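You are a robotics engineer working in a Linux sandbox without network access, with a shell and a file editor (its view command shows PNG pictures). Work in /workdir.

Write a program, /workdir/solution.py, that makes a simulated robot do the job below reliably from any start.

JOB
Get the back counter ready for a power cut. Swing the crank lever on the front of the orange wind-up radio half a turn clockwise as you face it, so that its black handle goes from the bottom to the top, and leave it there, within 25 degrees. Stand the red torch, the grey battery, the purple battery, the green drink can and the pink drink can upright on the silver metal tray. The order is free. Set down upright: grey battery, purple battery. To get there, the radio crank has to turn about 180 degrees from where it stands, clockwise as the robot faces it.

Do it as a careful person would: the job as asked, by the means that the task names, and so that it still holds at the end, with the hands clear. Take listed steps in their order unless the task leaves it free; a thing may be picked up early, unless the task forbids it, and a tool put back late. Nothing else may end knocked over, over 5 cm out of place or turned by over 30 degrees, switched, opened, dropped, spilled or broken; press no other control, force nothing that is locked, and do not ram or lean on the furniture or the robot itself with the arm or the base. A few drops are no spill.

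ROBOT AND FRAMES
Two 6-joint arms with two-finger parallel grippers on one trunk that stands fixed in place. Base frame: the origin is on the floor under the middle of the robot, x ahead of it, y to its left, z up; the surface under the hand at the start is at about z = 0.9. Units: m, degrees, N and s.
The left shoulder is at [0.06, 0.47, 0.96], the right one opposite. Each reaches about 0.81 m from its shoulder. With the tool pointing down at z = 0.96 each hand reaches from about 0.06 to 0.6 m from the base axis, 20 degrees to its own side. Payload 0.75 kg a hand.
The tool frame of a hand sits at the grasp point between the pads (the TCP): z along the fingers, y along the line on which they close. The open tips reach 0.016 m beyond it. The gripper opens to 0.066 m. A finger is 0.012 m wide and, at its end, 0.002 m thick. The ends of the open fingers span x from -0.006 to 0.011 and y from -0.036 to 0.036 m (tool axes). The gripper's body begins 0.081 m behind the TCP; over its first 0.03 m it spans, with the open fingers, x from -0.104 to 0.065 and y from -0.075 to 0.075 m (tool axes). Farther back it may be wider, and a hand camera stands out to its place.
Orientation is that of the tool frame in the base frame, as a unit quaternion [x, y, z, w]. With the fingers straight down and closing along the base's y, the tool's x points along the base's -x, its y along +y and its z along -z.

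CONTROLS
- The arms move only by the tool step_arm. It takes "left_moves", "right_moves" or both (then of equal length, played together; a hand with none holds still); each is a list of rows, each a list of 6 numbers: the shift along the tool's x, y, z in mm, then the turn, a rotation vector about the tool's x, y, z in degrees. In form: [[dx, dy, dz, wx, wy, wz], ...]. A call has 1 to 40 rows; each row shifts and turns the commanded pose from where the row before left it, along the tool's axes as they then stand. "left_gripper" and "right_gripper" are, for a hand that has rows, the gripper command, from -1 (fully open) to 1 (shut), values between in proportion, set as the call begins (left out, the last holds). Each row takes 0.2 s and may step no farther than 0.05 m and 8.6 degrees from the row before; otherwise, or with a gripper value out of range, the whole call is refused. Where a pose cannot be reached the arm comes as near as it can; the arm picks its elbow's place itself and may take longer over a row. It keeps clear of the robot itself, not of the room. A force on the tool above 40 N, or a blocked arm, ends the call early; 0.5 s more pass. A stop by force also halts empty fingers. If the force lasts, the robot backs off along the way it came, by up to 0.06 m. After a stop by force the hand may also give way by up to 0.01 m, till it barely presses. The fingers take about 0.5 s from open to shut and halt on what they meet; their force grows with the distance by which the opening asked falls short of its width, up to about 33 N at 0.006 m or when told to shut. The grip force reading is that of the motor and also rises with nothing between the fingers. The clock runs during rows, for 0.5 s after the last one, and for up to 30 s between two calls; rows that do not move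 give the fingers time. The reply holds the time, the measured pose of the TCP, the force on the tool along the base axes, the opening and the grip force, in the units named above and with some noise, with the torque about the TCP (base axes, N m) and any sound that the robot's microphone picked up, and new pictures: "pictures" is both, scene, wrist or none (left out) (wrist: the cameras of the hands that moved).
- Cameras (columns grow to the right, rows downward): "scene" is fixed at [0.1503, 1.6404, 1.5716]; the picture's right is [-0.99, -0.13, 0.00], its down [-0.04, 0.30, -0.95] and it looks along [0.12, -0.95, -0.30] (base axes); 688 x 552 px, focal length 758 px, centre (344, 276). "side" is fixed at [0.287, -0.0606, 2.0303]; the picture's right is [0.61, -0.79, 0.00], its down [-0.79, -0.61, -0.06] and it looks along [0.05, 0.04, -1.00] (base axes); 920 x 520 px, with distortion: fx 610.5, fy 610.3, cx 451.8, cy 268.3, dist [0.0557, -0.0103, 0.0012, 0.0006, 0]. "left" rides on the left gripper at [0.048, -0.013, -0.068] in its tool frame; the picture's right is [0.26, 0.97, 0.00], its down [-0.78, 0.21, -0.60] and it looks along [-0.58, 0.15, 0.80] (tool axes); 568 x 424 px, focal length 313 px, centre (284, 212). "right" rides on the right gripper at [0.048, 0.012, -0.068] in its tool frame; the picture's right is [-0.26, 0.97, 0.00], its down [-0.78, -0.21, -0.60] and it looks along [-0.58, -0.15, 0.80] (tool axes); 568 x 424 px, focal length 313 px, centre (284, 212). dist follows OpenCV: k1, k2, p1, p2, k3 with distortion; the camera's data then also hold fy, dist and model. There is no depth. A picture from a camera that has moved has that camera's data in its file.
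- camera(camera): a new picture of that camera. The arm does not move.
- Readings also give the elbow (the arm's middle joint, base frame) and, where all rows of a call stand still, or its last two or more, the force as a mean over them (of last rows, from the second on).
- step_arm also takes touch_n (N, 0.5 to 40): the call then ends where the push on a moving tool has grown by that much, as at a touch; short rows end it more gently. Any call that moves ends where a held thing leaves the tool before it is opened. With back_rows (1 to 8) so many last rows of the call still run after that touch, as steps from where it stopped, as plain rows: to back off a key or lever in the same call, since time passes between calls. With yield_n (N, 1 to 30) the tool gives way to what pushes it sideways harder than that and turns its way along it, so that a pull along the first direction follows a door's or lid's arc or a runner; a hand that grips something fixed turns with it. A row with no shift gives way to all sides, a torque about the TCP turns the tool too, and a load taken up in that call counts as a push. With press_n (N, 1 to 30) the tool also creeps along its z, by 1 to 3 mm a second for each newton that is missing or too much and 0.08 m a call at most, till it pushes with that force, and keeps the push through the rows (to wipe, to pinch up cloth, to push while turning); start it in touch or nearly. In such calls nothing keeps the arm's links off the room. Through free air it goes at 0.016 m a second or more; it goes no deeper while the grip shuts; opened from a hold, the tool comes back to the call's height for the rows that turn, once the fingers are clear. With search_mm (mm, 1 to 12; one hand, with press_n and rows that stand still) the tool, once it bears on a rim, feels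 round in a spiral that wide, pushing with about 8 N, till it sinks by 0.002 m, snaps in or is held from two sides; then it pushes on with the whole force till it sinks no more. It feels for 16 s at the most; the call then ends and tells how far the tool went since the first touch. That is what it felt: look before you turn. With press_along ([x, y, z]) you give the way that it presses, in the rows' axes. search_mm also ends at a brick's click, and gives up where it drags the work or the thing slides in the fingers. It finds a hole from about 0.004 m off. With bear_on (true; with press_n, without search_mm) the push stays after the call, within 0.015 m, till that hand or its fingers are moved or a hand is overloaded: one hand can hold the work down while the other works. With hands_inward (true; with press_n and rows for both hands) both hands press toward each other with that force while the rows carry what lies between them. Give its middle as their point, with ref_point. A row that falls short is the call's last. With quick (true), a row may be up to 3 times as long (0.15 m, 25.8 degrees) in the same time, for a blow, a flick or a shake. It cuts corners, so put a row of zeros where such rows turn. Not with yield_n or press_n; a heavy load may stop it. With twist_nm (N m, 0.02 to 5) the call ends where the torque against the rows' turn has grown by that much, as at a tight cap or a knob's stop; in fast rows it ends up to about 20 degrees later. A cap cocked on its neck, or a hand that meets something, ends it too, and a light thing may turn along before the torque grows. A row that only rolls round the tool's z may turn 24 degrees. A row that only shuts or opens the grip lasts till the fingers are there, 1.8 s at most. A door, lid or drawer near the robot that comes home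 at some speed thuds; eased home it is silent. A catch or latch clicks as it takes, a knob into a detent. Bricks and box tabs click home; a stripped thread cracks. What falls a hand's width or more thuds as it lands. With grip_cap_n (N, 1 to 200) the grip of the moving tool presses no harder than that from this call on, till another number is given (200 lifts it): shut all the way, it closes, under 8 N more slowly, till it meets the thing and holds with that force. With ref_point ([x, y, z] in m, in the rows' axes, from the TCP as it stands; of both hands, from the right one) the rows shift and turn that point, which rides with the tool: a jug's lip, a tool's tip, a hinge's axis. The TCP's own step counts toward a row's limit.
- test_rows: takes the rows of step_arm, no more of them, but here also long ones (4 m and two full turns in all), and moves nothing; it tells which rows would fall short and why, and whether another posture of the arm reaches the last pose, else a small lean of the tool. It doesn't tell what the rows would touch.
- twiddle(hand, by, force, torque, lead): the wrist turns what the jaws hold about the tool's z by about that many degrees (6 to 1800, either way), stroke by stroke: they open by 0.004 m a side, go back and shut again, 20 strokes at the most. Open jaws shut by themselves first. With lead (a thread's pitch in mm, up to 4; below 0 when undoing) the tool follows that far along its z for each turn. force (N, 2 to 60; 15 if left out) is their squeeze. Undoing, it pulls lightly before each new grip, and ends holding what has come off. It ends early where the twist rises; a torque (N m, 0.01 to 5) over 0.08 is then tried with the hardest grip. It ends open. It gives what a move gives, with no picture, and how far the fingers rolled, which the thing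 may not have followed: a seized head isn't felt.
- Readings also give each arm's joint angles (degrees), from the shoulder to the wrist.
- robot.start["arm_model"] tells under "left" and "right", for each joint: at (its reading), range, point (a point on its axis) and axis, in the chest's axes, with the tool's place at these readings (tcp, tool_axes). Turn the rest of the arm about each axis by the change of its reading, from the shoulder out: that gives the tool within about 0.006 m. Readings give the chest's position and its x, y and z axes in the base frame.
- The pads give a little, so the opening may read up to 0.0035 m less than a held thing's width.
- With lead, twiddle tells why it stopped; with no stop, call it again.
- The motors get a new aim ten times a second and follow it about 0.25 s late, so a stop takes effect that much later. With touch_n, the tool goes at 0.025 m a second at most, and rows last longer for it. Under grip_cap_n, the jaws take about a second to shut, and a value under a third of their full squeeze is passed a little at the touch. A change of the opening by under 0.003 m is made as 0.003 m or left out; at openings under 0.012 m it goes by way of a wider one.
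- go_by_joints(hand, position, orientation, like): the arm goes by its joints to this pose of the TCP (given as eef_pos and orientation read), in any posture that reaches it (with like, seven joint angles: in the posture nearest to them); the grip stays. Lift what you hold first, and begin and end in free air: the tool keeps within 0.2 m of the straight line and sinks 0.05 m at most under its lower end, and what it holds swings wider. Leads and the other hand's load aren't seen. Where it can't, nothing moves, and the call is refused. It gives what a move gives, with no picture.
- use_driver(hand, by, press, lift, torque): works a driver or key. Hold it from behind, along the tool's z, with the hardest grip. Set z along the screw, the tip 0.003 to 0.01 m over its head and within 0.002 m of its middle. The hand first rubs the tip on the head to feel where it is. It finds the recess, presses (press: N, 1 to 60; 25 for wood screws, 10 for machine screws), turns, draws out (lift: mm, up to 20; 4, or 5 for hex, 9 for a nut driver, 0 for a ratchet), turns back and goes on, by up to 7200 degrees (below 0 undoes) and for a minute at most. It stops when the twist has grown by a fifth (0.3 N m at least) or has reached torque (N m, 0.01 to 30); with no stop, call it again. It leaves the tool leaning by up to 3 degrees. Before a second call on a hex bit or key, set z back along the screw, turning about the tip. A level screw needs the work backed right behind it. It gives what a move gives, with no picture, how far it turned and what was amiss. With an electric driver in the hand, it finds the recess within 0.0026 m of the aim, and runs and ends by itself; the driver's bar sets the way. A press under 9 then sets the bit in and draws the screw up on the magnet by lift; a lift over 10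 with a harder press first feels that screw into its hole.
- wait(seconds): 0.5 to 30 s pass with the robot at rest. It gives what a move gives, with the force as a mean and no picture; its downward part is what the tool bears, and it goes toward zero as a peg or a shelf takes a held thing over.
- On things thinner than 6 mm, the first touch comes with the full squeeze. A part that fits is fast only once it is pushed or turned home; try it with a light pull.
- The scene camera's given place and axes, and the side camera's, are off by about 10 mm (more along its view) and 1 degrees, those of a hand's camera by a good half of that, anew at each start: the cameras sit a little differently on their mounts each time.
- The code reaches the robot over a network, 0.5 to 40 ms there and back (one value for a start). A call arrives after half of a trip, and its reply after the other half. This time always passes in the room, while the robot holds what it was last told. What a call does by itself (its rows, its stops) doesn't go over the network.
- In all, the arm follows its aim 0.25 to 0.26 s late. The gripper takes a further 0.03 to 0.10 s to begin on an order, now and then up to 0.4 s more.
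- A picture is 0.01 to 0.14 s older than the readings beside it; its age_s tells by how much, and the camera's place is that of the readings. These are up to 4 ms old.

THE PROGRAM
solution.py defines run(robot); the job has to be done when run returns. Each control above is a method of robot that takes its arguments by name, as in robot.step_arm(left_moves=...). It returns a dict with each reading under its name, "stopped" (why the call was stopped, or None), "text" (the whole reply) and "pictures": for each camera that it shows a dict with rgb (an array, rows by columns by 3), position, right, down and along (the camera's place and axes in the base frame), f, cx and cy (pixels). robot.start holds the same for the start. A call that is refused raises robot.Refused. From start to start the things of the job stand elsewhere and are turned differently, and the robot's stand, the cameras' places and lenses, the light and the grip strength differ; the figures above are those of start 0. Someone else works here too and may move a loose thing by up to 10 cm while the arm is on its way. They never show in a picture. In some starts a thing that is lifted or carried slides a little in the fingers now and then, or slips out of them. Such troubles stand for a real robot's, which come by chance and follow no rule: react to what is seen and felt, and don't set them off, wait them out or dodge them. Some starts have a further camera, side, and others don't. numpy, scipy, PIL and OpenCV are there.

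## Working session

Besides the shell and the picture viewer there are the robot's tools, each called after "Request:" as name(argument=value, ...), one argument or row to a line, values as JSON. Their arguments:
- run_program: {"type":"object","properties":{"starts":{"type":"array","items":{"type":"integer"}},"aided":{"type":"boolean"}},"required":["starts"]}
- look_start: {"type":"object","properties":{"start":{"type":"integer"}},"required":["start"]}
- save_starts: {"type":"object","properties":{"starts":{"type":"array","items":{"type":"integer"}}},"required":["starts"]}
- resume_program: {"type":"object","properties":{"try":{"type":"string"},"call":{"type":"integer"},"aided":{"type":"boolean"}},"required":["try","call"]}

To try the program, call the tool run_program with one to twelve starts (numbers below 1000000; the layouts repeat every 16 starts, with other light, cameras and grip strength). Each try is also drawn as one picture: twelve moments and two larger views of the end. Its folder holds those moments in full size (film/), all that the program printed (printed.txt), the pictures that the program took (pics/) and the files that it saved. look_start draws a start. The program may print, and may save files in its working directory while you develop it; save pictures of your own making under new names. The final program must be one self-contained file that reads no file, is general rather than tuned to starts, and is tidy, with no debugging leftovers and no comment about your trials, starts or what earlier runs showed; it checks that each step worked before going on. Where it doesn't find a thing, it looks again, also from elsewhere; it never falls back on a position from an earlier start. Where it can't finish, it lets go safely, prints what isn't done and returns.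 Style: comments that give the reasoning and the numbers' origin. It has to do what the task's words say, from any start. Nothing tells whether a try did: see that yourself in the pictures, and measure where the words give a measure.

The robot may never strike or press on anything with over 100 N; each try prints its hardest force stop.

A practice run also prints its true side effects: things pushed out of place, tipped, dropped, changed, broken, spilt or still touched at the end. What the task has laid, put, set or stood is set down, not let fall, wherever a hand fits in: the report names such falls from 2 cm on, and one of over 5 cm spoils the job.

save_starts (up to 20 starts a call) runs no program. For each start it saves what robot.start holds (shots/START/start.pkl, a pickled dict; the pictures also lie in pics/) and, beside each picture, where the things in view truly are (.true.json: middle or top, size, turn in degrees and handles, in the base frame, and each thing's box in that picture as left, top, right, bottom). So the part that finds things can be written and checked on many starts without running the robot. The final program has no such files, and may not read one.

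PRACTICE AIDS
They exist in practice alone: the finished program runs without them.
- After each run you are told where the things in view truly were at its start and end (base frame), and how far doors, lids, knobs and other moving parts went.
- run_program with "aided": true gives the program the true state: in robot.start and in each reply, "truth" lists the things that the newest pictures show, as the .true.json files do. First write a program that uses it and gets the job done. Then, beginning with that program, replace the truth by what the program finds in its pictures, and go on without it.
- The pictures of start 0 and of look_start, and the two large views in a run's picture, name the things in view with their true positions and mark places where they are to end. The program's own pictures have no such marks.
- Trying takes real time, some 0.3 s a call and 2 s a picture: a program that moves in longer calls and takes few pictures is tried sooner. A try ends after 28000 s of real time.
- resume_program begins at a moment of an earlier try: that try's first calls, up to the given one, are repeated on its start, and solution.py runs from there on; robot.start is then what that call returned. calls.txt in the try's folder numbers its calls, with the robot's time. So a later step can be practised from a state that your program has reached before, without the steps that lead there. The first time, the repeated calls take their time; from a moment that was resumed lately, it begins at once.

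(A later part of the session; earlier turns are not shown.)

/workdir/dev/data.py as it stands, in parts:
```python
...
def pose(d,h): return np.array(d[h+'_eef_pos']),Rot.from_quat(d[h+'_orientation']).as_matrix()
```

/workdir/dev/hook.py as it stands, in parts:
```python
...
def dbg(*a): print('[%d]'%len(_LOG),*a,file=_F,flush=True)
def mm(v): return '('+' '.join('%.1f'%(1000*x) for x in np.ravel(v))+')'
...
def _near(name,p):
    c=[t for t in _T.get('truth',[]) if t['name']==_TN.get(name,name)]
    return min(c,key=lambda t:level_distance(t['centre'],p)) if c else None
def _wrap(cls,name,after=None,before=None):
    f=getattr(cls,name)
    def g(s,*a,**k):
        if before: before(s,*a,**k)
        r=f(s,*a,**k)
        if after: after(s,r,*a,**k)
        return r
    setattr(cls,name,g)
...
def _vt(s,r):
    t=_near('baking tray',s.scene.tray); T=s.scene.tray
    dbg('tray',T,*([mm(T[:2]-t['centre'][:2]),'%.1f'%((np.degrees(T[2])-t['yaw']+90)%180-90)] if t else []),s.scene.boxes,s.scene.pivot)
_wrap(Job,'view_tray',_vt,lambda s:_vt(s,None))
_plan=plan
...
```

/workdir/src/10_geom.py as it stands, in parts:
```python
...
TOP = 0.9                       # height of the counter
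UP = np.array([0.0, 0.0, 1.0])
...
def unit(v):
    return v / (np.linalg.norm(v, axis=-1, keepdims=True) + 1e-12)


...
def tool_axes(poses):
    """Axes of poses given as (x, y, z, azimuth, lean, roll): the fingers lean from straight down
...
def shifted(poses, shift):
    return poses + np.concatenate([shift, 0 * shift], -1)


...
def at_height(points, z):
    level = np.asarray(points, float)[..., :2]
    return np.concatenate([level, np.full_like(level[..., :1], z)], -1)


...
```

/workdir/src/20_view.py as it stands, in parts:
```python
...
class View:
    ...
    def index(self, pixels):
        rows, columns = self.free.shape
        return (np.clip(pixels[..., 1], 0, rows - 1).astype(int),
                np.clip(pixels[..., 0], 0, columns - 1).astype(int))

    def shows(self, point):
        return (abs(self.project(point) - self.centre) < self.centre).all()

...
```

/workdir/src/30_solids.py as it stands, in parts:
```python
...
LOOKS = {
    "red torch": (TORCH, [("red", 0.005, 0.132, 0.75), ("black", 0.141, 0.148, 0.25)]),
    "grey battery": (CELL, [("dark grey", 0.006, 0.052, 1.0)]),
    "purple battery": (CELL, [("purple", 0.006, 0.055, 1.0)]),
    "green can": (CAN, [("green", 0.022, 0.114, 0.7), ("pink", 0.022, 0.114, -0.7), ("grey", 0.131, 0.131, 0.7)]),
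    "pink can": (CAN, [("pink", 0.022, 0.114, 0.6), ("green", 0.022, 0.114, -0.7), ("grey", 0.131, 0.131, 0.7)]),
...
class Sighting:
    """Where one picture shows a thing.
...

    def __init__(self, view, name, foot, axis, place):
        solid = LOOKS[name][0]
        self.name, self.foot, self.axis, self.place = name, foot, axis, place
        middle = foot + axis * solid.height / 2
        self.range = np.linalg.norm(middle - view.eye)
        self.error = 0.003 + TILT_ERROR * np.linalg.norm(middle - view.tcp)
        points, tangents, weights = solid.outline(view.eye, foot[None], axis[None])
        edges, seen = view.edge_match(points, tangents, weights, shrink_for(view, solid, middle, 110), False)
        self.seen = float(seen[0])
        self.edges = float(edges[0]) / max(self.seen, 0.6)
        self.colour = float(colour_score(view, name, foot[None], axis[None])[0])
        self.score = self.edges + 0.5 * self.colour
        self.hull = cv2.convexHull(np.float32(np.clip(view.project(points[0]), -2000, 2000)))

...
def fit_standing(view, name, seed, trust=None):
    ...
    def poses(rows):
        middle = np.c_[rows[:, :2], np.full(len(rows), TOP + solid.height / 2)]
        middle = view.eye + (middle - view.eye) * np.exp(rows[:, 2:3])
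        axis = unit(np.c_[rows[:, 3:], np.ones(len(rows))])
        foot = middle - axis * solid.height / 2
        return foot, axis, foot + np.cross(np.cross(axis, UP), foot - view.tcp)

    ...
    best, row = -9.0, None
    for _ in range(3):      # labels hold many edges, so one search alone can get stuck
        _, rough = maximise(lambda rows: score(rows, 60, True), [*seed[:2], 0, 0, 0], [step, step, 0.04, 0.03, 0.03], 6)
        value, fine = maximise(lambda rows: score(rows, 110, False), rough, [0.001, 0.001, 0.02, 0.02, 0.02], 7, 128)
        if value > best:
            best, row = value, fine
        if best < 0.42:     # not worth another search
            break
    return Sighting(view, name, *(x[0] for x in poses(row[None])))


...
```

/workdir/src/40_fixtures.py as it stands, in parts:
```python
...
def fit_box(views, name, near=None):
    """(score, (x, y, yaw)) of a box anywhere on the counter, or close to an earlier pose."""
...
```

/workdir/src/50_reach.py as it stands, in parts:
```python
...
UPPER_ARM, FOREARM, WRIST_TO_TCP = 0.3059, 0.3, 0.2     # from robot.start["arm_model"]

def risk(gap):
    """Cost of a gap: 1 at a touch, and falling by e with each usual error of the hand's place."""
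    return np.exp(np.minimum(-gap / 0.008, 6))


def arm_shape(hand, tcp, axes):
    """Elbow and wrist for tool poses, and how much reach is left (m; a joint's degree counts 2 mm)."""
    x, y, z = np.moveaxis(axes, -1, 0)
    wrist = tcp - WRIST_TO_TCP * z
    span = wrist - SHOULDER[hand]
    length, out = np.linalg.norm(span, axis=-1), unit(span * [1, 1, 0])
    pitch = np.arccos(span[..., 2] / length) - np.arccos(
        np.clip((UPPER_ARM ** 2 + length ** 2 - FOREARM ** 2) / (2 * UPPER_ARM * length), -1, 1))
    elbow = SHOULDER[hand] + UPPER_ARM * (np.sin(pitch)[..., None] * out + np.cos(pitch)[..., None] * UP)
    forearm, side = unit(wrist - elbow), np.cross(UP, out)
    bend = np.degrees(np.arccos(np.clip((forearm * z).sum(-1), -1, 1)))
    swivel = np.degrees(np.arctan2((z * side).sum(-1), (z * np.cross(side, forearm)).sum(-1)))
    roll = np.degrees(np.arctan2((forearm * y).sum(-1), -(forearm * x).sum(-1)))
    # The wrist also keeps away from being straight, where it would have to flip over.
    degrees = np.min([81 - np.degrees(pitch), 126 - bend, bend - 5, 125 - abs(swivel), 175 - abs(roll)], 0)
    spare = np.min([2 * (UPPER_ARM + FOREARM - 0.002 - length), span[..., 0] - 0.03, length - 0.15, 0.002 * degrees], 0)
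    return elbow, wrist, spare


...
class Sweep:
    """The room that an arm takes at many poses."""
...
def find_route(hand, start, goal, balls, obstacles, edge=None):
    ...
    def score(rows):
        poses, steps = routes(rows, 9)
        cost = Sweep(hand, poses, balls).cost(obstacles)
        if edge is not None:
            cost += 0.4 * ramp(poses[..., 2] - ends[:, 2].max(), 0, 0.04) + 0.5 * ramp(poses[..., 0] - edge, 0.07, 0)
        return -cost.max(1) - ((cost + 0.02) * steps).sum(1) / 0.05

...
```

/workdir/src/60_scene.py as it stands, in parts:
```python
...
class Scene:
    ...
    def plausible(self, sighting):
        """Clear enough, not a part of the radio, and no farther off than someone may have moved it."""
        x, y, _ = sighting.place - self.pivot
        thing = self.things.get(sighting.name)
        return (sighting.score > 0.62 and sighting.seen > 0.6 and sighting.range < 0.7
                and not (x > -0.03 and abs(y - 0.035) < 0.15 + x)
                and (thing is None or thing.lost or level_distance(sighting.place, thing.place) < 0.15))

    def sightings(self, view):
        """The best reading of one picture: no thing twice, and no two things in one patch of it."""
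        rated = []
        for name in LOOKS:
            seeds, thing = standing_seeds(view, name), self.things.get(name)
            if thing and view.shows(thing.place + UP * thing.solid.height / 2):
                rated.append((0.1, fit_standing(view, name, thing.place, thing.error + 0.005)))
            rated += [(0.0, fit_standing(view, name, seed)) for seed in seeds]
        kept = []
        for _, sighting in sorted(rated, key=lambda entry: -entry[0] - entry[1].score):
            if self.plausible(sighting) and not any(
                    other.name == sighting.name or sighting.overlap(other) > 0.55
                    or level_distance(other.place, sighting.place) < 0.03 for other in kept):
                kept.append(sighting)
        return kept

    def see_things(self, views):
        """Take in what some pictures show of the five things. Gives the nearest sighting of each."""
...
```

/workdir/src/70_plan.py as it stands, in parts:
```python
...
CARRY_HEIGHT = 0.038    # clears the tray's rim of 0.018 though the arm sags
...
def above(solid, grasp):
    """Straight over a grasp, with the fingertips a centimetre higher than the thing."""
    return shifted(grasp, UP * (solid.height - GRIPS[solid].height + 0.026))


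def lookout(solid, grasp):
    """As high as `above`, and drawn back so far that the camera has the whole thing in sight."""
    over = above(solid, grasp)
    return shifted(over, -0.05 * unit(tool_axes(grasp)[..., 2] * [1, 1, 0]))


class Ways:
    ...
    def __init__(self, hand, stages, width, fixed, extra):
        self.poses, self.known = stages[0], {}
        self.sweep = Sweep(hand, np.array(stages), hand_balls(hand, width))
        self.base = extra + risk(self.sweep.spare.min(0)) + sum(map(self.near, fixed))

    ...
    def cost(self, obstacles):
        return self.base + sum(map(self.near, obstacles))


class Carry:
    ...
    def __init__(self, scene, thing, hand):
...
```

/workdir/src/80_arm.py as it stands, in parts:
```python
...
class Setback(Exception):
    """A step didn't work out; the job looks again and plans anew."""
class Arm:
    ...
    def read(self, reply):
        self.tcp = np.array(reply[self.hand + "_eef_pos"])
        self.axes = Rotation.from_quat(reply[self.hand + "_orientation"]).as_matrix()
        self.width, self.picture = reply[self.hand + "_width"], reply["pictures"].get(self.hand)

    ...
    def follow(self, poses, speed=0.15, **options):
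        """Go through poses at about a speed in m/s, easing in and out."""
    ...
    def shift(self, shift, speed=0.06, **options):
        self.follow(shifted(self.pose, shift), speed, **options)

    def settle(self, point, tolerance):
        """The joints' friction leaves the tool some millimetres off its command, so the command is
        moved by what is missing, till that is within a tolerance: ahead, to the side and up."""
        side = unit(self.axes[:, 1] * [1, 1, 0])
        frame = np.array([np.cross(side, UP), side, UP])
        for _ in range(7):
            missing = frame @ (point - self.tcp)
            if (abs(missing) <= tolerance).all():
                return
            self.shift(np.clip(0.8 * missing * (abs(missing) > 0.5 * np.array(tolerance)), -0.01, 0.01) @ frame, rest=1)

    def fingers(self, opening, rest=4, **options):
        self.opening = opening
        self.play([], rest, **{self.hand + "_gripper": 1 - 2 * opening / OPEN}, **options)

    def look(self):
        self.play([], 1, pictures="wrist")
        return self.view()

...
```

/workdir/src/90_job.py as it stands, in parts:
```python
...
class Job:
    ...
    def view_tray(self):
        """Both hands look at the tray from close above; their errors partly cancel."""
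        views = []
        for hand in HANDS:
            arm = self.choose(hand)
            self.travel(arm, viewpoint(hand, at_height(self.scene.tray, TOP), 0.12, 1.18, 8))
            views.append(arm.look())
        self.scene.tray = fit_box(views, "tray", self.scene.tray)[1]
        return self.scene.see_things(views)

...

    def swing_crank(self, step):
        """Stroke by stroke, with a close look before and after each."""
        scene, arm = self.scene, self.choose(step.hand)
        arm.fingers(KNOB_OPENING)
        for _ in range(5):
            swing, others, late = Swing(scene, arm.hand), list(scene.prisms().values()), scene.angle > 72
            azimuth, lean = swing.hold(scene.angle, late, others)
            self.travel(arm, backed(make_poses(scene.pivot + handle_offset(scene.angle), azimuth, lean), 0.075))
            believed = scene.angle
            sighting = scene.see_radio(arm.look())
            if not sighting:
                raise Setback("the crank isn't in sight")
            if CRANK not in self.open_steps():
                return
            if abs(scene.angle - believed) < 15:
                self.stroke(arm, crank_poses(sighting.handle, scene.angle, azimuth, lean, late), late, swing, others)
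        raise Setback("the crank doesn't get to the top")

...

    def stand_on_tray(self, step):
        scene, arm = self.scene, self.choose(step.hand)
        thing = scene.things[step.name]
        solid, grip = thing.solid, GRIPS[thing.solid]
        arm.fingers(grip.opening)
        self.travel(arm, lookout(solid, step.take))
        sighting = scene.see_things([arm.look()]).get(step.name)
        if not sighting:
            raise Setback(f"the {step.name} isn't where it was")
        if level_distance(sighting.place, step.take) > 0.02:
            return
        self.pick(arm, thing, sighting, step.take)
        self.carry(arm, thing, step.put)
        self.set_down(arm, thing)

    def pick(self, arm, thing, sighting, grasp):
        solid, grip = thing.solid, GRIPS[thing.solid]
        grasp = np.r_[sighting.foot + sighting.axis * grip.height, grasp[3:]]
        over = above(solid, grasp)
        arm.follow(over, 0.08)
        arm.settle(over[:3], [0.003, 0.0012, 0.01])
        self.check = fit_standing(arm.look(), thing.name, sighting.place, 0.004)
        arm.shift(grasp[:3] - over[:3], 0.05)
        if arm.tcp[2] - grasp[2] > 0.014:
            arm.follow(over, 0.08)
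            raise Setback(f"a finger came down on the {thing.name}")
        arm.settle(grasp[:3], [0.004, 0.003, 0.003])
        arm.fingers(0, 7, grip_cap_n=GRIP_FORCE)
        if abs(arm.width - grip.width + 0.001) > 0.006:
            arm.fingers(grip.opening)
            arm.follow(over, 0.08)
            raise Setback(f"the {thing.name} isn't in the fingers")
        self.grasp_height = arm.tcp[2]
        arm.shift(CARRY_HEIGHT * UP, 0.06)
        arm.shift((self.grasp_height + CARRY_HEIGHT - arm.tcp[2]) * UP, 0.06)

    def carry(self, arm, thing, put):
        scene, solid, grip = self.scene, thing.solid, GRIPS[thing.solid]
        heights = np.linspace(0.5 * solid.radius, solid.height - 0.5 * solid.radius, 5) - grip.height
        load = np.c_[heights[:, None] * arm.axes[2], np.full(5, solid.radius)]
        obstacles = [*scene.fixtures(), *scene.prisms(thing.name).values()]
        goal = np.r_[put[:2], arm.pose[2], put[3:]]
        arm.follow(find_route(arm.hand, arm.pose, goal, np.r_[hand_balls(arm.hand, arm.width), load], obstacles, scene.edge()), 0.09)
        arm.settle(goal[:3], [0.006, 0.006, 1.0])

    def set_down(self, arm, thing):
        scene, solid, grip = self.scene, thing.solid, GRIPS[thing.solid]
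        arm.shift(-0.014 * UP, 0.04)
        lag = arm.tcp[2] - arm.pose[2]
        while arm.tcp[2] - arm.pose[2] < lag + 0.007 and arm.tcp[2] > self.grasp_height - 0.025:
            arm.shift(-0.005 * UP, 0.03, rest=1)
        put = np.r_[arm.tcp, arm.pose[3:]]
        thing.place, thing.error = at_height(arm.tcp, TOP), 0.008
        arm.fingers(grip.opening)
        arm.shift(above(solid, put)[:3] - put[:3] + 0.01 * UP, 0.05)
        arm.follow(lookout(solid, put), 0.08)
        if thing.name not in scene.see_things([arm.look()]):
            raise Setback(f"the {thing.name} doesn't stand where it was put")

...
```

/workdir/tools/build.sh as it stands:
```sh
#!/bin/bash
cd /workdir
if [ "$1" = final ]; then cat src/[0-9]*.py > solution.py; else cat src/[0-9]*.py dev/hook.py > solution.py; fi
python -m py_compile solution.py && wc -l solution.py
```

```bash
cd /workdir; cut -c1-200 runs/010_start4/trace.txt | sed -n '31,200p' | grep -v "/look t" | sed 's/swing_crank/sw/; s/stand_on_tray/st/' | head -150
```

```text
[20]    l sw/travel t84 (566 151 979.3) lag (0.1 3.6 1.3) r0.3 F -9,10,2 w46.0 g0
[21] radio ('0.64 -1', '(689.8 145.8 985.0)') 0.0 (1.6 5.5 -0.6)
[22]    l sw/stroke t87 (583 155 963.4) lag (-1.4 2.3 0.3) r0.4 F -12,9,1 w46.0 g0
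[23]    l sw/stroke t88 (598 152 953.8) lag (-1.3 2.1 1.0) r0.3 F -13,10,2 w46.0 g0
[24]    l sw/stroke t90 (622 147 934.9) lag (-2.1 1.7 0.5) r0.4 F -14,9,3 w46.0 g0
[25]    l stroke/fingers t92 (623 147 934.9) lag (-1.6 1.5 0.5) r0.7 F -20,13,2 w21.5 g21
[26]    l stroke/fingers t94 (623 147 935.0) lag (-1.5 1.6 0.6) r0.6 F -2,2,-0 w27.3 g0
[27]    l stroke/wind t95 (624 152 929.6) lag (-1.6 -8.9 -6.5) r0.6 F 13,-14,-0 w28.1 g1 ang -1 push [-8.  9.  4.] [-10.  55.   2.]
[28]    l stroke/wind t96 (624 154 930.6) lag (-6.5 -19.2 -9.3) r1.8 F 14,-20,-3 w29.3 g3 ang 3 push [-8. 15.  5.] [-10.  55.   6.]
[29]    l stroke/wind t97 (624 162 930.6) lag (-10.4 -22.8 -14.6) r2.4 F 9,-17,-4 w29.3 g4 ang 6 push [-4. 15.  7.] [-10.  55.   8.]
[30]    l stroke/wind t98 (626 173 932.9) lag (-10.2 -18.1 -21.7) r2.7 F -4,-6,-7 w28.9 g3 ang 14 push [-2. 12.  9.] [-10.  52.  14.]
[31]    l stroke/wind t99 (626 181 937.9) lag (-7.5 -13.8 -27.5) r2.8 F 2,-6,-10 w28.9 g3 ang 26 push [-6. 11. 11.] [-10.  50.  24.]
[32]    l stroke/wind t100 (628 186 943.9) lag (-6.1 -12.2 -33.5) r3.4 F 17,-17,-8 w28.9 g3 ang 35 push [-9. 12. 13.] [-10.  50.  33.]
[33]    l stroke/wind t102 (629 192 951.8) lag (-4.8 -10.4 -40.3) r4.0 F 16,-16,-12 w29.6 g4 ang 43 push [-12.  12.  16.] [-7. 53. 45.]
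[34]    l stroke/wind t103 (630 193 958.3) lag (-2.5 -11.1 -50.9) r4.8 F 23,-19,-16 w29.3 g4 ang 53 push [-20.  16.  20.] [-5. 55. 57.]
[35] STOPPED  (left hand): the force on the tool passed its limit at 40 N (the readings are from after the 
[35]    l stroke/wind t104 (629 193 956.9) lag (0.0 0.0 0.0) r0.0 F -7,5,-2 w27.7 g0 ang 59 push [0. 0. 0.] [-5. 58. 66.]
[36]    l stroke/wind t106 (630 197 966.3) lag (-1.1 -6.1 -44.1) r4.1 F 23,-20,-16 w30.4 g4 ang 58 push [-16.  11.  17.] [-5. 60. 64.]
[37] STOPPED  (left hand): the force on the tool passed its limit at 40 N (the readings are from after the 
[37]    l stroke/wind t107 (629 195 964.9) lag (0.0 0.0 0.0) r0.0 F -5,2,-0 w29.6 g1 ang 69 push [0. 0. 0.] [-5. 63. 78.]
[38]    l stroke/wind t108 (629 198 977.5) lag (0.9 -2.2 -32.8) r3.3 F 16,-12,-12 w30.8 g4 ang 67 push [-12.   7.  12.] [-5. 65. 75.]
[39]    l stroke/wind t109 (628 196 992.7) lag (3.0 -0.3 -30.4) r2.9 F 16,-11,-13 w30.4 g3 ang 81 push [-14.   6.  11.] [-5. 68. 92.]
[40]    l sw/stroke t110 (627 197 990.6) lag (-0.7 1.0 -2.1) r0.4 F -7,4,-2 w28.9 g0
[41]    l stroke/fingers t112 (627 197 990.6) lag (-0.7 1.0 -2.1) r0.4 F -1,1,1 w46.0 g0
[42]    l sw/stroke t114 (575 200 1007.3) lag (2.8 -0.3 -7.9) r0.4 F 15,-9,-5 w46.0 g0
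[43]    l sw/travel t120 (557 202 1037.4) lag (-2.3 1.2 6.9) r1.1 F -11,8,-2 w46.0 g0
[44] radio ('0.65 99', '(687.1 145.3 985.0)') 98.8 (-2.0 6.6 -0.8)
[45]    l sw/stroke t126 (576 201 1024.1) lag (-1.5 1.5 6.9) r0.7 F -12,7,0 w46.0 g0
[46]    l sw/stroke t128 (592 200 1016.1) lag (-1.8 2.1 7.9) r1.0 F -12,7,1 w46.0 g0
[47]    l settle/shift t129 (594 199 1009.4) lag (-1.7 1.6 7.6) r0.8 F -13,7,1 w46.0 g0
[48]    l sw/stroke t130 (622 196 993.4) lag (-0.7 1.2 7.6) r0.9 F -13,8,1 w46.0 g0
[49]    l stroke/fingers t133 (622 196 993.0) lag (-0.3 1.1 7.2) r1.0 F -11,7,3 w24.2 g21
[50]    l stroke/fingers t134 (622 196 992.9) lag (-0.3 1.2 7.1) r1.1 F -2,1,0 w27.3 g0
[51]    l stroke/wind t136 (622 194 995.3) lag (-0.2 2.4 -14.1) r1.6 F -8,7,-8 w28.1 g2 ang 99 push [-0. -1.  5.] [ -5.  60. -69.]
[52]    l stroke/wind t137 (622 194 997.0) lag (0.2 3.8 -19.5) r2.1 F -8,8,-10 w28.9 g4 ang 102 push [-1. -1.  7.] [ -5.  60. -65.]
[53]    l stroke/wind t138 (625 193 1005.0) lag (4.0 5.3 -18.0) r2.2 F 9,-6,-5 w28.9 g4 ang 104 push [-8.  0.  6.] [ -5.  63. -64.]
[54]    l stroke/wind t139 (625 189 1007.5) lag (4.0 6.1 -18.9) r2.3 F 8,-5,-5 w29.6 g5 ang 113 push [-7. -1.  7.] [ -5.  65. -55.]
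[55]    l stroke/wind t140 (624 189 1007.0) lag (3.8 8.8 -22.6) r2.6 F 0,4,-10 w28.5 g2 ang 118 push [-4. -3.  8.] [ -5.  65. -50.]
[56]    l stroke/wind t141 (624 189 1007.8) lag (4.7 10.3 -26.1) r3.1 F 2,4,-12 w28.5 g2 ang 117 push [-6. -3.  9.] [ -5.  65. -51.]
[57]    l stroke/wind t142 (624 188 1008.9) lag (5.2 11.6 -28.3) r3.2 F -0,5,-11 w28.9 g3 ang 118 push [-6. -4. 10.] [ -5.  65. -50.]
[58]    l stroke/wind t143 (624 187 1009.4) lag (5.8 12.9 -30.4) r3.2 F 4,3,-11 w28.9 g4 ang 120 push [-6. -4. 10.] [ -5.  65. -48.]
[59]    l stroke/wind t144 (624 186 1011.2) lag (6.2 13.5 -30.7) r3.3 F 1,5,-13 w28.9 g4 ang 121 push [-6. -5. 10.] [ -5.  65. -47.]
[60]    l stroke/wind t144 (624 185 1012.7) lag (6.2 14.1 -30.3) r3.4 F 3,6,-12 w28.9 g3 ang 123 push [-5. -5. 10.] [ -5.  65. -45.]
[61]    l stroke/wind t145 (624 182 1016.3) lag (6.4 13.9 -27.7) r3.3 F 3,6,-12 w28.5 g3 ang 126 push [-5. -5.  9.] [ -5.  65. -43.]
[62]    l stroke/wind t146 (623 179 1019.3) lag (6.5 14.2 -23.9) r2.8 F -2,7,-10 w28.9 g3 ang 131 push [-4. -6.  8.] [ -5.  65. -38.]
[63]    l stroke/wind t147 (622 175 1024.9) lag (5.5 13.0 -17.7) r2.4 F -4,10,-9 w28.5 g3 ang 136 push [-2. -7.  6.] [ -5.  65. -33.]
[64]    l stroke/wind t148 (620 167 1034.3) lag (3.8 11.6 -6.9) r1.8 F -12,13,-6 w28.5 g2 ang 145 push [ 2. -8.  2.] [ -5.  65. -25.]
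[65]    l stroke/wind t150 (620 159 1039.4) lag (3.2 12.8 0.3) r1.8 F -16,18,-5 w28.5 g2 ang 157 push [  6. -10.  -0.] [ -5.  65. -14.]
[66]    l stroke/wind t151 (620 148 1041.8) lag (5.1 14.6 5.4) r1.7 F -16,19,-3 w28.5 g3 ang 168 push [  4. -10.  -2.] [-5. 65. -4.]
[67]    l stroke/wind t152 (620 139 1040.7) lag (6.1 15.2 10.2) r2.2 F -14,18,-0 w28.5 g3 ang 178 push [  2. -10.  -3.] [-5. 65.  5.]
[68]    l sw/stroke t153 (620 140 1039.7) lag (0.3 0.7 -1.0) r0.6 F -9,8,-3 w27.3 g0
[69]    l stroke/fingers t156 (621 140 1040.1) lag (0.4 0.8 -0.6) r0.5 F -4,5,-1 w46.0 g0
[70]    l sw/stroke t158 (571 144 1055.7) lag (4.9 -0.0 -10.4) r0.9 F 15,-12,-1 w46.0 g0
[71]    l sw/travel t159 (557 145 1056.1) lag (3.7 0.0 -10.2) r0.7 F 10,-9,-3 w46.0 g0
[72] radio ('0.73 184', '(686.3 146.1 985.0)') 184.4 (-3.2 6.0 -1.9)
[72] PLAN 0.91 ['green l', 'pink cl', 'purpler', 'red tor', 'grey br'] [ 0.339  0.512  0.995  8.593 35.     0.   ] [  0.52    0.137   0.995 -35.873  35.      0.   ]
[73]    l preview/travel t168 (248 500 1117.9) lag (-0.1 1.1 -2.1) r1.9 F 9,-1,6 w46.0 g0
[74] see green can 1.06 seen 1.00 rng 0.26 at (347.9 517.3) err (7.9 -3.4) tilt 0 axis [-1.2  1.2]
[74] PLAN 0.92 ['green l', 'pink cl', 'purpler', 'red tor', 'grey br'] [ 0.348  0.517  0.995 -5.668 45.     0.   ] [  0.52    0.137   0.995 -20.873  45.      0.   ]
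[75]    l st/fingers t173 (247 500 1117.7) lag (-0.5 1.8 -2.3) r2.0 F 8,0,7 w65.9 g0
[76]    l st/travel t176 (295 522 1059.9) lag (-2.8 0.2 -0.1) r1.7 F -3,-0,7 w65.9 g0
[77] see green can 1.11 seen 0.66 rng 0.17 at (349.1 522.4) err (5.7 1.7) tilt 0 axis [-1.9  0. ]
[78]    l st/pick t181 (346 523 1061.7) lag (-5.6 -1.5 -4.3) r1.6 F -9,-1,-5 w65.9 g0
[79]    l settle/shift t182 (350 524 1061.9) lag (-6.0 -1.6 -4.1) r1.6 F -9,-1,-4 w65.9 g0
[81]    l pick/shift t185 (354 525 1003.1) lag (-1.7 -0.6 2.1) r1.9 F -2,2,7 w65.9 g0
[82]    l pick/fingers t188 (354 525 1003.2) lag (-1.7 -0.5 2.2) r1.9 F -2,3,4 w55.0 g21
[83]    l pick/shift t189 (353 525 1025.6) lag (-3.1 -1.1 -13.4) r2.2 F 3,0,-13 w55.0 g21
[84]    l pick/shift t191 (352 526 1042.0) lag (-4.0 -0.3 -12.6) r2.2 F 5,-0,-13 w55.0 g21
[84] hover check 0.78 seen 0.37 side (0.4) ahead (-2.4) up (-2.4)
[85]    l st/carry t200 (519 140 1054.9) lag (-1.0 2.8 0.3) r0.6 F -13,12,-9 w53.4 g18
[86]    l set_down/shift t201 (521 139 1046.6) lag (0.6 1.6 6.0) r0.9 F 1,-1,3 w53.4 g18
[87]    l set_down/shift t202 (521 138 1041.4) lag (0.5 1.0 5.8) r0.8 F 1,-1,4 w53.4 g18
[88]    l set_down/shift t203 (520 138 1036.4) lag (0.3 1.0 5.8) r0.9 F 1,-0,4 w53.4 g18
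[89]    l set_down/shift t204 (521 138 1031.2) lag (0.5 1.0 5.6) r0.9 F 2,-2,4 w53.4 g19
[90]    l set_down/shift t206 (520 139 1025.7) lag (0.4 1.3 5.1) r0.8 F 1,-1,3 w53.4 g18
[91]    l set_down/shift t207 (520 139 1020.6) lag (-0.0 1.4 5.0) r0.9 F 2,-2,4 w53.4 g18
[92]    l set_down/shift t208 (521 138 1016.2) lag (0.9 1.1 5.6) r0.9 F 2,-1,3 w53.4 g18
[93]    l set_down/shift t209 (521 138 1011.3) lag (1.1 1.1 5.7) r0.9 F 2,-2,3 w53.4 g18
[94]    l set_down/shift t210 (522 137 1010.8) lag (1.8 0.0 10.2) r1.1 F 2,-2,6 w53.4 g18
[95]    l set_down/shift t211 (523 137 1010.8) lag (2.8 -0.4 15.2) r1.8 F 4,-5,10 w53.0 g18
[96]    l set_down/fingers t214 (524 137 1011.4) lag (3.7 0.1 15.8) r2.1 F 3,-2,2 w65.9 g0
[97]    l set_down/shift t217 (522 136 1054.8) lag (1.8 -1.3 -15.8) r1.2 F 1,-1,-9 w65.9 g0
[98]    l st/set_down t218 (478 154 1067.5) lag (2.0 -0.6 -8.3) r0.8 F 14,-12,4 w65.9 g0
[99] see green can 1.04 seen 0.67 rng 0.18 at (530.9 133.7) err (3.3 0.7) tilt 0 axis [-0.4  0.6]
[99] PLAN 0.76 ['purpler', 'pink cl', 'red tor', 'grey br'] [ 0.515 -0.235  0.94  42.337 35.     0.   ] [ 0.425  0.095  0.94  57.102 35.     0.   ]
[100]    l park/travel t226 (210 351 1269.2) lag (-6.7 4.7 -0.8) r1.7 F -3,5,-15 w65.9 g0
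[101]    r preview/travel t235 (405 -292 1115.2) lag (-3.4 -2.3 -4.8) r0.7 F -14,-5,-12 w65.9 g0
[102] see purple battery 1.26 seen 1.00 rng 0.30 at (514.8 -236.4) err (3.8 4.8) tilt 0 axis [-2.  -0.5]
[102] PLAN 0.77 ['purpler', 'red tor', 'pink cl', 'grey br'] [ 0.515 -0.236  0.94  42.185 35.     0.   ] [ 0.425  0.095  0.94  57.102 35.     0.   ]
[103]    r st/fingers t239 (405 -293 1115.4) lag (-3.2 -2.7 -4.6) r0.6 F -12,-6,-11 w53.8 g0
[104]    r st/travel t242 (479 -270 986.5) lag (1.1 -0.4 2.0) r1.3 F 2,2,7 w53.8 g0
[105] see purple battery 1.36 seen 1.00 rng 0.14 at (513.5 -238.7) err (2.2 2.8) tilt 0 axis [-2.4 -0.1]
[106]    r st/pick t246 (514 -243 984.3) lag (-0.8 -3.9 -3.6) r0.7 F -15,-7,-4 w53.8 g0
[107]    r settle/shift t247 (514 -240 983.5) lag (-1.2 -3.9 -4.4) r0.6 F -14,-7,-4 w53.8 g0
[109]    r pick/shift t250 (518 -237 945.6) lag (2.4 -1.3 2.2) r1.1 F 2,0,6 w53.8 g0
[110]    r pick/fingers t252 (518 -237 944.2) lag (1.9 -1.1 0.8) r1.0 F 4,1,6 w30.8 g21
[111]    r pick/shift t254 (513 -239 955.5) lag (-2.3 -2.7 -25.9) r2.1 F -1,-1,-12 w30.8 g21
[112]    r pick/shift t256 (514 -238 981.5) lag (-1.8 -2.5 -26.6) r1.9 F 0,-0,-10 w30.8 g21
[112] hover check 1.20 seen 0.69 side (-0.3) ahead (-0.7) up (-0.7)
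[113]    r st/carry t264 (429 91 999.5) lag (3.2 -3.5 -8.6) r0.8 F -20,-30,-10 w30.8 g21
[114]    r set_down/shift t265 (428 92 979.5) lag (2.7 -2.3 -14.6) r1.1 F -6,-10,-4 w30.8 g21
[115]    r set_down/shift t266 (428 93 974.0) lag (3.0 -2.1 -15.1) r1.1 F 11,17,5 w30.8 g21
[116]    r set_down/shift t268 (428 93 967.6) lag (3.1 -1.9 -16.5) r1.1 F 13,18,5 w30.8 g21
[117]    r set_down/shift t269 (428 93 960.8) lag (2.9 -1.7 -18.3) r1.3 F 13,21,5 w30.8 g21
[118]    r set_down/shift t270 (428 93 956.8) lag (2.9 -1.6 -17.3) r1.2 F 12,19,4 w30.8 g21
[119]    r set_down/shift t271 (428 93 951.4) lag (3.0 -1.7 -17.7) r1.2 F 13,19,4 w30.8 g21
[120]    r set_down/shift t272 (429 94 949.8) lag (3.5 -0.8 -14.3) r0.9 F 17,27,7 w30.8 g21
[121]    r set_down/shift t273 (429 94 949.8) lag (3.7 -0.5 -9.3) r0.6 F 16,24,8 w30.8 g21
[122]    r set_down/shift t274 (429 94 949.8) lag (3.5 -0.6 -4.3) r0.6 F 15,23,11 w30.8 g21
[123]    r set_down/fingers t277 (429 94 949.7) lag (3.9 -1.1 -4.4) r0.7 F -9,-14,-4 w53.8 g0
[124]    r set_down/shift t279 (428 92 1005.2) lag (2.1 -3.2 -3.4) r0.7 F -19,-29,-9 w53.8 g0
[125]    r st/set_down t281 (405 52 970.4) lag (2.9 0.3 -23.9) r2.0 F 16,25,2 w53.8 g0
[126] see purple battery 1.22 seen 1.00 rng 0.13 at (427.4 91.9) err (0.7 7.0) tilt 0 axis [-1.8 -1. ]
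[126] see green can 0.80 seen 0.93 rng 0.23 at (533.8 136.2) err (3.1 9.9) tilt 0 axis [-0.7 -0.4]
[126] PLAN 0.51 ['red tor', 'pink cl', 'grey br'] [ 0.408 -0.132  1.035 29.21  55.     0.   ] [ 0.535  0.013  1.035 45.513 55.     0.   ]
[127]    r preview/travel t289 (324 -214 1112.0) lag (2.2 1.6 -8.0) r0.4 F 8,12,7 w53.8 g0
[128] see red torch 1.16 seen 1.00 rng 0.25 at (404.3 -135.3) err (-0.3 5.0) tilt 0 axis [-1.8 -1. ]
[128] PLAN 0.51 ['red tor', 'pink cl', 'grey br'] [ 0.404 -0.135  1.035 29.192 55.     0.   ] [ 0.535  0.013  1.035 45.513 55.     0.   ]
[129]    r st/fingers t294 (324 -214 1111.9) lag (2.2 1.2 -8.1) r0.5 F 11,8,6 w65.9 g0
[130]    r st/travel t297 (362 -163 1079.4) lag (1.1 -2.9 3.4) r1.2 F 1,1,7 w65.9 g0
[131] see green can 0.79 seen 0.72 rng 0.43 at (533.6 137.2) err (-2.2 13.0) tilt 0 axis [-0.9 -0.8]
[131] tray [0.487 0.133 1.686] (8.3 -9.5) -5.4 {'basket': array([ 0.609, -0.496,  0.01 ]), 'cash box': array([0.692, 0.915, 3.123])} [0.686 0.146 0.985]
[132]    r park/travel t304 (171 -310 1264.2) lag (-5.0 -3.3 -5.8) r1.0 F -5,-5,-18 w65.9 g0
[133]    l view_tray/travel t312 (391 211 1185.7) lag (-2.4 3.5 5.7) r1.6 F -13,11,-16 w65.9 g0
[135]    l park/travel t316 (211 350 1270.4) lag (-6.2 4.0 0.4) r2.1 F -5,2,-16 w65.9 g0
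[136]    r view_tray/travel t320 (328 -88 1177.8) lag (-3.2 -1.3 -2.2) r0.6 F -13,-17,-16 w65.9 g0
[137] see red torch 1.09 seen 1.00 rng 0.28 at (403.9 -136.0) err (1.4 5.9) tilt 0 axis [-1.4 -1.2]
[137] see purple battery 1.20 seen 0.98 rng 0.36 at (426.9 91.7) err (-6.8 -1.7) tilt 0 axis [-0.8  2.5]
[137] see green can 1.00 seen 1.00 rng 0.36 at (534.4 135.3) err (1.0 -12.0) tilt 0 axis [-0.5  1.6]
[137] tray [0.473 0.151 1.781] (-6.2 7.8) 0.0 {'basket': array([ 0.609, -0.496,  0.01 ]), 'cash box': array([0.692, 0.915, 3.123])} [0.686 0.146 0.985]
[138]    r park/travel t330 (166 -308 1264.7) lag (-5.2 -4.4 -5.3) r0.9 F -5,-5,-17 w65.9 g0
```

```bash
cd /workdir; python - <<'E'
import re
def sub(f,a,b,n=1):
    s=open(f).read(); assert a in s,(f,a); open(f,'w').write(s.replace(a,b) if n==0 else s.replace(a,b,n))
sub('src/50_reach.py','''    spare = np.min([2 * (UPPER_ARM + FOREARM - 0.002 - length), span[..., 0] - 0.03, length - 0.15, 0.002 * degrees], 0)
''','''    # Near a straight elbow, its friction reads as a force that can stop the arm in free air.
    short = UPPER_ARM + FOREARM - 0.002 - length
    spare = np.min([2 * short, 0.6 * short, span[..., 0] - 0.03, length - 0.15, 0.002 * degrees], 0)
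''')
sub('src/50_reach.py','''        cost = Sweep(hand, poses, balls).cost(obstacles)
''','''        cost = Sweep(hand, shifted(poses, -SAG * UP), balls).cost(obstacles)
''')
sub('src/50_reach.py','''

def risk(gap):''','''SAG = 0.012     # how far under its command a moving hand may well be


def risk(gap):''')
sub('src/70_plan.py','''    """As high as `above`, and drawn back so far that the camera has the whole thing in sight."""
    over = above(solid, grasp)
    return shifted(over, -0.05 * unit(tool_axes(grasp)[..., 2] * [1, 1, 0]))''','''    """Drawn back from `above` till most of the thing is in sight. The camera sees no more steeply
    down than the fingers point, so a tall thing and a big lean need more room."""
    back = np.clip(1.1 * solid.height * np.tan(np.radians(grasp[..., 4:5])) - 0.1, 0.045, 0.1)
    return shifted(above(solid, grasp), 0.005 * UP - back * unit(tool_axes(grasp)[..., 2] * [1, 1, 0]))''')
sub('src/30_solids.py','''    def __init__(self, view, name, foot, axis, place):
        solid = LOOKS[name][0]''','''    def __init__(self, view, name, foot, axis, place, expected):
        solid = LOOKS[name][0]''')
sub('src/30_solids.py','''        self.edges = float(edges[0]) / max(self.seen, 0.6)
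''','''        self.enough = self.seen > (0.33 if expected else 0.6)      # less of it will do where it is known to be
        self.edges = float(edges[0]) / max(self.seen, 0.45 if expected else 0.6)
''')
sub('src/30_solids.py',"return Sighting(view, name, *(x[0] for x in poses(row[None])))","return Sighting(view, name, *(x[0] for x in poses(row[None])), expected=bool(trust))")
sub('src/60_scene.py',"sighting.seen > 0.6 and","sighting.enough and")
sub('src/60_scene.py',"view.shows(thing.place + UP * thing.solid.height / 2)","view.shows(thing.place + 0.8 * thing.solid.height * UP)")
s=open('src/90_job.py').read()
i=s.index("        self.grasp_height = arm.tcp[2]"); j=s.index("    def carry(")
s=s[:i]+'''        self.grasp_height = arm.tcp[2]
        arm.rise(self.grasp_height + CARRY_HEIGHT)

'''+s[j:]
i=s.index("        arm.shift(-0.014 * UP, 0.04)"); j=s.index("        if thing.name not in scene.see_things([arm.look()]):\n            raise Setback(f\"the {thing.name} doesn't")
s=s[:i]+'''        start, limit = arm.tcp[2], arm.pose[2] - 0.045
        while arm.tcp[2] > min(start - 0.005, self.grasp_height + 0.022) and arm.pose[2] > limit:
            arm.shift(-0.012 * UP, 0.04, rest=1)
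        heights = [arm.tcp[2] + 0.005, arm.tcp[2]]
        while len(heights) < 3 or heights[-3] - heights[-1] > 0.003:
            arm.shift(-0.005 * UP, 0.03, rest=1)
            heights.append(arm.tcp[2])
        put = np.r_[arm.tcp, arm.pose[3:]]
        thing.place, thing.error = at_height(arm.tcp, TOP), 0.008
        arm.fingers(grip.opening)
        arm.rise(above(solid, put)[2])
        arm.follow(shifted(lookout(solid, put), SAG * UP), 0.08)
'''+s[j:]
s=s.replace('''        self.scene.tray = fit_box(views, "tray", self.scene.tray)[1]
''','''        self.fits = [fit_box([view], "tray", self.scene.tray) for view in views]
        self.scene.tray = np.mean([pose for _, pose in self.fits], 0)
''')
open('src/90_job.py','w').write(s)
sub('src/80_arm.py','''    def settle(self''','''    def rise(self, height):
        """Straight up till the readings show a height; far out, the tool trails by up to 0.03 m."""
        for _ in range(4):
            if self.tcp[2] < height - 0.004:
                self.shift((height - self.tcp[2]) * UP, 0.05, rest=1)

    def settle(self''')
sub('dev/hook.py',"_wrap(Job,'view_tray',_vt,lambda s:_vt(s,None))","""def _vt2(s,r):
    _vt(s,r); t=_near('baking tray',s.scene.tray)
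    if t: dbg('trayfits',*['%.2f %s %.1f |'%(q,mm(T[:2]-t['centre'][:2]),(np.degrees(T[2])-t['yaw']+90)%180-90) for q,T in s.fits])
_wrap(Job,'view_tray',_vt2,lambda s:_vt(s,None))""")
E
tools/build.sh
```

```text
1357 solution.py
```

Request:
run_program(
  starts=[4,11,2,13],
  aided=true,
)

```text
start 4: the program ran to its end; ended at 276 s after 114 calls; force stops 0; side effects: none; picture: runs/011_start4/film.png
truly, at the start (base frame, m): radio crank middle [0.657, 0.14, 0.961], turned to 0.0 degrees (shut 0.0, open 360.0); torch battery middle [0.341, -0.252, 0.93], turned -22.0 degrees; baking tray middle [0.479, 0.142, 0.909], turned 102.0 degrees; torch middle [0.402, -0.143, 0.975], turned 105.0 degrees; torch battery middle [0.511, -0.242, 0.93], turned -160.0 degrees; drink can middle [0.344, 0.523, 0.967], turned -59.0 degrees; drink can middle [0.433, 0.468, 0.967], turned -3.0 degrees; wind-up radio power switch middle [0.67, 0.25, 1.035], turned to 0.0 degrees (shut 0.0, open 90.0); pod key middle [0.599, 0.43, 0.904], turned -72.0 degrees; post tray middle [0.585, -0.5, 0.932], turned -90.0 degrees; pod key middle [0.6, 0.486, 0.904], turned -78.0 degrees; pod key middle [0.6, 0.543, 0.904], turned -84.0 degrees
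truly, at the end (base frame, m): radio crank middle [0.657, 0.138, 1.009], turned to 184.0 degrees (shut 0.0, open 360.0); torch battery middle [0.341, -0.252, 0.93], turned -22.0 degrees; baking tray middle [0.475, 0.145, 0.909], turned 102.0 degrees; torch middle [0.519, 0.108, 0.979], turned 156.0 degrees; torch battery middle [0.517, -0.245, 0.93], turned -141.0 degrees; drink can middle [0.344, 0.523, 0.967], turned -59.0 degrees; drink can middle [0.433, 0.468, 0.967], turned -3.0 degrees
truly, parts that move: radio crank turns from 0 (shut) to 360 (open) degrees: 0 at the start, 0 to 184 on the way, 184 at the end; wind-up radio power switch turns from 0 (shut) to 90 (open) degrees: 0 at the start, 0 to 0 on the way, 0 at the end
Setback: stopped in row 5 (right hand): the held thing left the tool; the commanded pose is now the measured one
calls 115 time 276.2 cpu 52

start 11: the program ran to its end; ended at 259 s after 127 calls; force stops 0; side effects: baking sheet was pushed out of place; picture: runs/011_start11/film.png
truly, at the start (base frame, m): radio crank middle [0.707, -0.06, 0.961], turned to 0.0 degrees (shut 0.0, open 360.0); torch battery middle [0.504, -0.425, 0.93], turned -14.0 degrees; baking tray middle [0.481, -0.014, 0.909], turned 8.0 degrees; torch middle [0.474, -0.337, 0.975], turned -178.0 degrees; torch battery middle [0.547, -0.265, 0.93], turned -126.0 degrees; drink can middle [0.361, 0.348, 0.967], turned 121.0 degrees; drink can middle [0.393, 0.243, 0.967], turned 161.0 degrees; pod key middle [0.615, 0.265, 0.904], turned -72.0 degrees; pod key middle [0.616, 0.321, 0.904], turned -78.0 degrees; wind-up radio power switch middle [0.72, 0.05, 1.035], turned to 0.0 degrees (shut 0.0, open 90.0)
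truly, at the end (base frame, m): radio crank middle [0.707, -0.059, 0.961], turned to 2.2 degrees (shut 0.0, open 360.0); torch battery middle [0.504, -0.425, 0.93], turned -14.0 degrees; baking tray middle [0.42, -0.004, 0.909], turned -7.0 degrees; torch middle [0.474, -0.337, 0.975], turned -178.0 degrees; torch battery middle [0.547, -0.265, 0.93], turned -126.0 degrees; drink can middle [0.361, 0.348, 0.967], turned 121.0 degrees; drink can middle [0.393, 0.243, 0.967], turned 161.0 degrees
truly, parts that move: radio crank turns from 0 (shut) to 360 (open) degrees: 0 at the start, -0.3 to 2.2 on the way, 2.2 at the end; wind-up radio power switch turns from 0 (shut) to 90 (open) degrees: 0 at the start, 0 to 0 on the way, 0 at the end
Setback: the crank doesn't get to the top
calls 128 time 258.7 cpu 40

start 2: the program ran to its end; ended at 296 s after 169 calls; force stops 0; side effects: none; picture: runs/011_start2/film.png
truly, at the start (base frame, m): radio crank middle [0.707, -0.16, 0.961], turned to 0.0 degrees (shut 0.0, open 360.0); torch battery middle [0.519, -0.614, 0.93], turned -22.0 degrees; baking tray middle [0.408, -0.135, 0.909], turned -87.0 degrees; torch middle [0.41, -0.465, 0.975], turned -179.0 degrees; torch battery middle [0.596, -0.366, 0.93], turned -98.0 degrees; drink can middle [0.389, 0.263, 0.967], turned 38.0 degrees; drink can middle [0.363, 0.148, 0.967], turned 133.0 degrees; pod key middle [0.586, 0.3, 0.904], turned -90.0 degrees; pod key middle [0.586, 0.243, 0.904], turned -84.0 degrees
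truly, at the end (base frame, m): radio crank middle [0.707, -0.157, 0.962], turned to 7.0 degrees (shut 0.0, open 360.0); torch battery middle [0.519, -0.614, 0.93], turned -22.0 degrees; baking tray middle [0.393, -0.137, 0.909], turned -88.0 degrees; torch middle [0.41, -0.465, 0.975], turned -179.0 degrees; torch battery middle [0.596, -0.366, 0.93], turned -98.0 degrees; drink can middle [0.389, 0.263, 0.967], turned 38.0 degrees; drink can middle [0.363, 0.148, 0.967], turned 133.0 degrees
truly, parts that move: radio crank turns from 0 (shut) to 360 (open) degrees: 0 at the start, 0 to 7 on the way, 7 at the end; wind-up radio power switch turns from 0 (shut) to 90 (open) degrees: 0 at the start, 0 to 0 on the way, 0 at the end
Setback: the crank doesn't get to the top
calls 170 time 296.4 cpu 43

start 13: the program ran to its end; ended at 281 s after 145 calls; force stops 7, the hardest at 40 N; side effects: none; picture: runs/011_start13/film.png
truly, at the start (base frame, m): radio crank middle [0.707, 0.09, 0.961], turned to 0.0 degrees (shut 0.0, open 360.0); torch battery middle [0.55, -0.272, 0.93], turned -109.0 degrees; baking tray middle [0.486, 0.162, 0.909], turned 19.0 degrees; torch middle [0.511, -0.193, 0.975], turned -20.0 degrees; torch battery middle [0.59, -0.151, 0.93], turned -27.0 degrees; drink can middle [0.358, 0.552, 0.967], turned 108.0 degrees; drink can middle [0.414, 0.413, 0.967], turned -176.0 degrees; wind-up radio power switch middle [0.72, 0.2, 1.035], turned to 0.0 degrees (shut 0.0, open 90.0)
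truly, at the end (base frame, m): radio crank middle [0.707, 0.096, 1.008], turned to 165.6 degrees (shut 0.0, open 360.0); torch battery middle [0.55, -0.272, 0.93], turned -109.0 degrees; baking tray middle [0.485, 0.171, 0.909], turned 22.0 degrees; torch middle [0.511, -0.193, 0.975], turned -20.0 degrees; torch battery middle [0.59, -0.151, 0.93], turned -27.0 degrees; drink can middle [0.358, 0.552, 0.967], turned 108.0 degrees; drink can middle [0.414, 0.413, 0.967], turned -176.0 degrees
truly, parts that move: radio crank turns from 0 (shut) to 360 (open) degrees: 0 at the start, -0.1 to 165.6 on the way, 165.6 at the end; wind-up radio power switch turns from 0 (shut) to 90 (open) degrees: 0 at the start, 0 to 0 on the way, 0 at the end
Setback: the crank doesn't get to the top
calls 146 time 280.9 cpu 41
```

```bash
cd /workdir; for d in runs/011_*; do echo == $d; grep -E "STOPPED|trayfits|hover check|radio|Error|line " $d/trace.txt | cut -c1-130; done
```

```text
== runs/011_start11
[15] trayfits 0.60 (-4.9 4.3) -1.0 | 0.53 (-17.7 1.5) -0.7 |
[17] radio ('0.54 -3', '(742.8 -65.0 985.0)') 0.0 (-2.6 3.1 0.3)
[20] radio ('0.57 -1', '(745.4 -66.3 985.0)') 0.0 (8.1 -7.5 -0.9)
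[42] radio ('0.61 -2', '(744.7 -65.0 985.0)') 0.1 (6.8 -7.0 -0.4)
[62] radio ('0.59 -1', '(744.6 -66.2 985.0)') 0.3 (6.8 -7.2 -0.9)
[82] radio ('0.59 -1', '(745.0 -66.7 985.0)') 0.6 (7.2 -7.0 -0.8)
[102] radio ('0.57 -1', '(744.5 -65.7 985.0)') 0.6 (6.9 -7.6 -0.7)
[127] trayfits 0.52 (-2.0 6.6) -1.6 | 0.49 (-10.7 6.1) -0.8 |
== runs/011_start13
[15] trayfits 0.59 (-7.1 -8.6) -0.2 | 0.60 (31.0 14.5) 4.0 |
[18] radio ('0.57 4', '(746.3 83.7 985.0)') 0.0 (1.7 -2.1 2.1)
[21] radio ('0.65 -1', '(746.0 98.2 985.0)') 0.0 (7.5 7.5 0.6)
[41] STOPPED  (left hand): the force on the tool passed its limit at 40 N (the readings are from after the 
[42] STOPPED  (left hand): the force on the tool passed its limit at 40 N (the readings are from after the 
[43] STOPPED  (left hand): the force on the tool passed its limit at 40 N (the readings are from after the 
[45] STOPPED  (left hand): the force on the tool passed its limit at 40 N (the readings are from after the 
[48] STOPPED  (left hand): the force on the tool passed its limit at 40 N (the readings are from after the 
[49] STOPPED  (left hand): the force on the tool passed its limit at 40 N (the readings are from after the 
[51] STOPPED  (left hand): the force on the tool passed its limit at 40 N (the readings are from after the 
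[54] STOPPED  (left hand): the arm was blocked (hand on something outside); the commanded pose is now the m
[57] STOPPED  (left hand): the arm was blocked (hand on something outside); the commanded pose is now the m
[63] radio ('0.66 64', '(744.0 99.1 985.0)') 65.2 (5.7 9.9 1.8)
[77] STOPPED  (left hand): the arm was blocked (hand on something outside); the commanded pose is now the m
[80] STOPPED  (left hand): the arm was blocked (hand on something outside); the commanded pose is now the m
[82] STOPPED  (left hand): the arm was blocked (hand on something outside); the commanded pose is now the m
[85] STOPPED  (left hand): the arm was blocked (hand on something outside); the commanded pose is now the m
[91] radio ('0.65 71', '(743.9 98.2 985.0)') 70.4 (6.4 9.3 2.1)
[105] STOPPED  (left hand): the arm was blocked (hand on something outside); the commanded pose is now the m
[108] STOPPED  (left hand): the arm was blocked (hand on something outside); the commanded pose is now the m
[111] STOPPED  (left hand): the arm was blocked (hand on something outside); the commanded pose is now the m
[116] radio ('0.70 89', '(743.3 100.3 985.0)') 90.2 (4.7 10.4 1.9)
[140] radio ('0.68 164', '(743.3 98.3 985.0)') 165.6 (3.8 9.9 -1.3)
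[145] trayfits 0.36 (-15.0 -4.1) -0.4 | 0.57 (28.3 14.8) 4.1 |
== runs/011_start2
[15] trayfits 0.53 (-12.8 17.4) -3.5 | 0.53 (9.9 -6.6) -5.5 |
[17] radio ('0.57 -3', '(742.9 -162.3 985.0)') 0.0 (8.9 -9.3 0.8)
[20] radio ('0.57 -1', '(740.6 -154.9 985.0)') 0.0 (3.2 4.0 4.3)
[49] radio ('0.56 -1', '(739.8 -153.8 985.0)') 1.3 (2.2 4.0 3.3)
[78] radio ('0.59 2', '(736.0 -155.5 985.0)') 2.5 (-2.7 4.5 4.3)
[107] radio ('0.57 2', '(737.2 -154.7 985.0)') 3.4 (-1.3 4.8 4.1)
[135] radio ('0.57 7', '(732.8 -158.2 985.0)') 5.4 (-6.5 4.3 5.2)
[169] trayfits 0.54 (-11.3 11.5) -3.7 | 0.50 (9.8 -10.5) -3.6 |
== runs/011_start4
[15] trayfits 0.58 (-1.1 -17.7) -1.6 | 0.61 (13.8 13.1) -0.6 |
[18] radio ('0.61 2', '(691.7 135.0 985.0)') 0.0 (-0.1 -7.2 5.2)
[21] radio ('0.64 -2', '(689.3 146.2 985.0)') 0.0 (0.9 5.6 -0.4)
[40] radio ('0.67 101', '(686.8 145.4 985.0)') 100.2 (-2.3 6.1 -0.5)
[66] radio ('0.71 183', '(686.6 145.6 985.0)') 184.0 (-2.6 5.8 -2.3)
[77] hover check 0.49 seen 0.24 side (-1.7) ahead (-1.1) up (-0.8)
[108] STOPPED  (right hand): the held thing left the tool; the commanded pose is now the measured one
[114] trayfits 0.47 (-1.4 -17.7) -1.1 | 0.43 (0.8 8.1) 0.8 |
```

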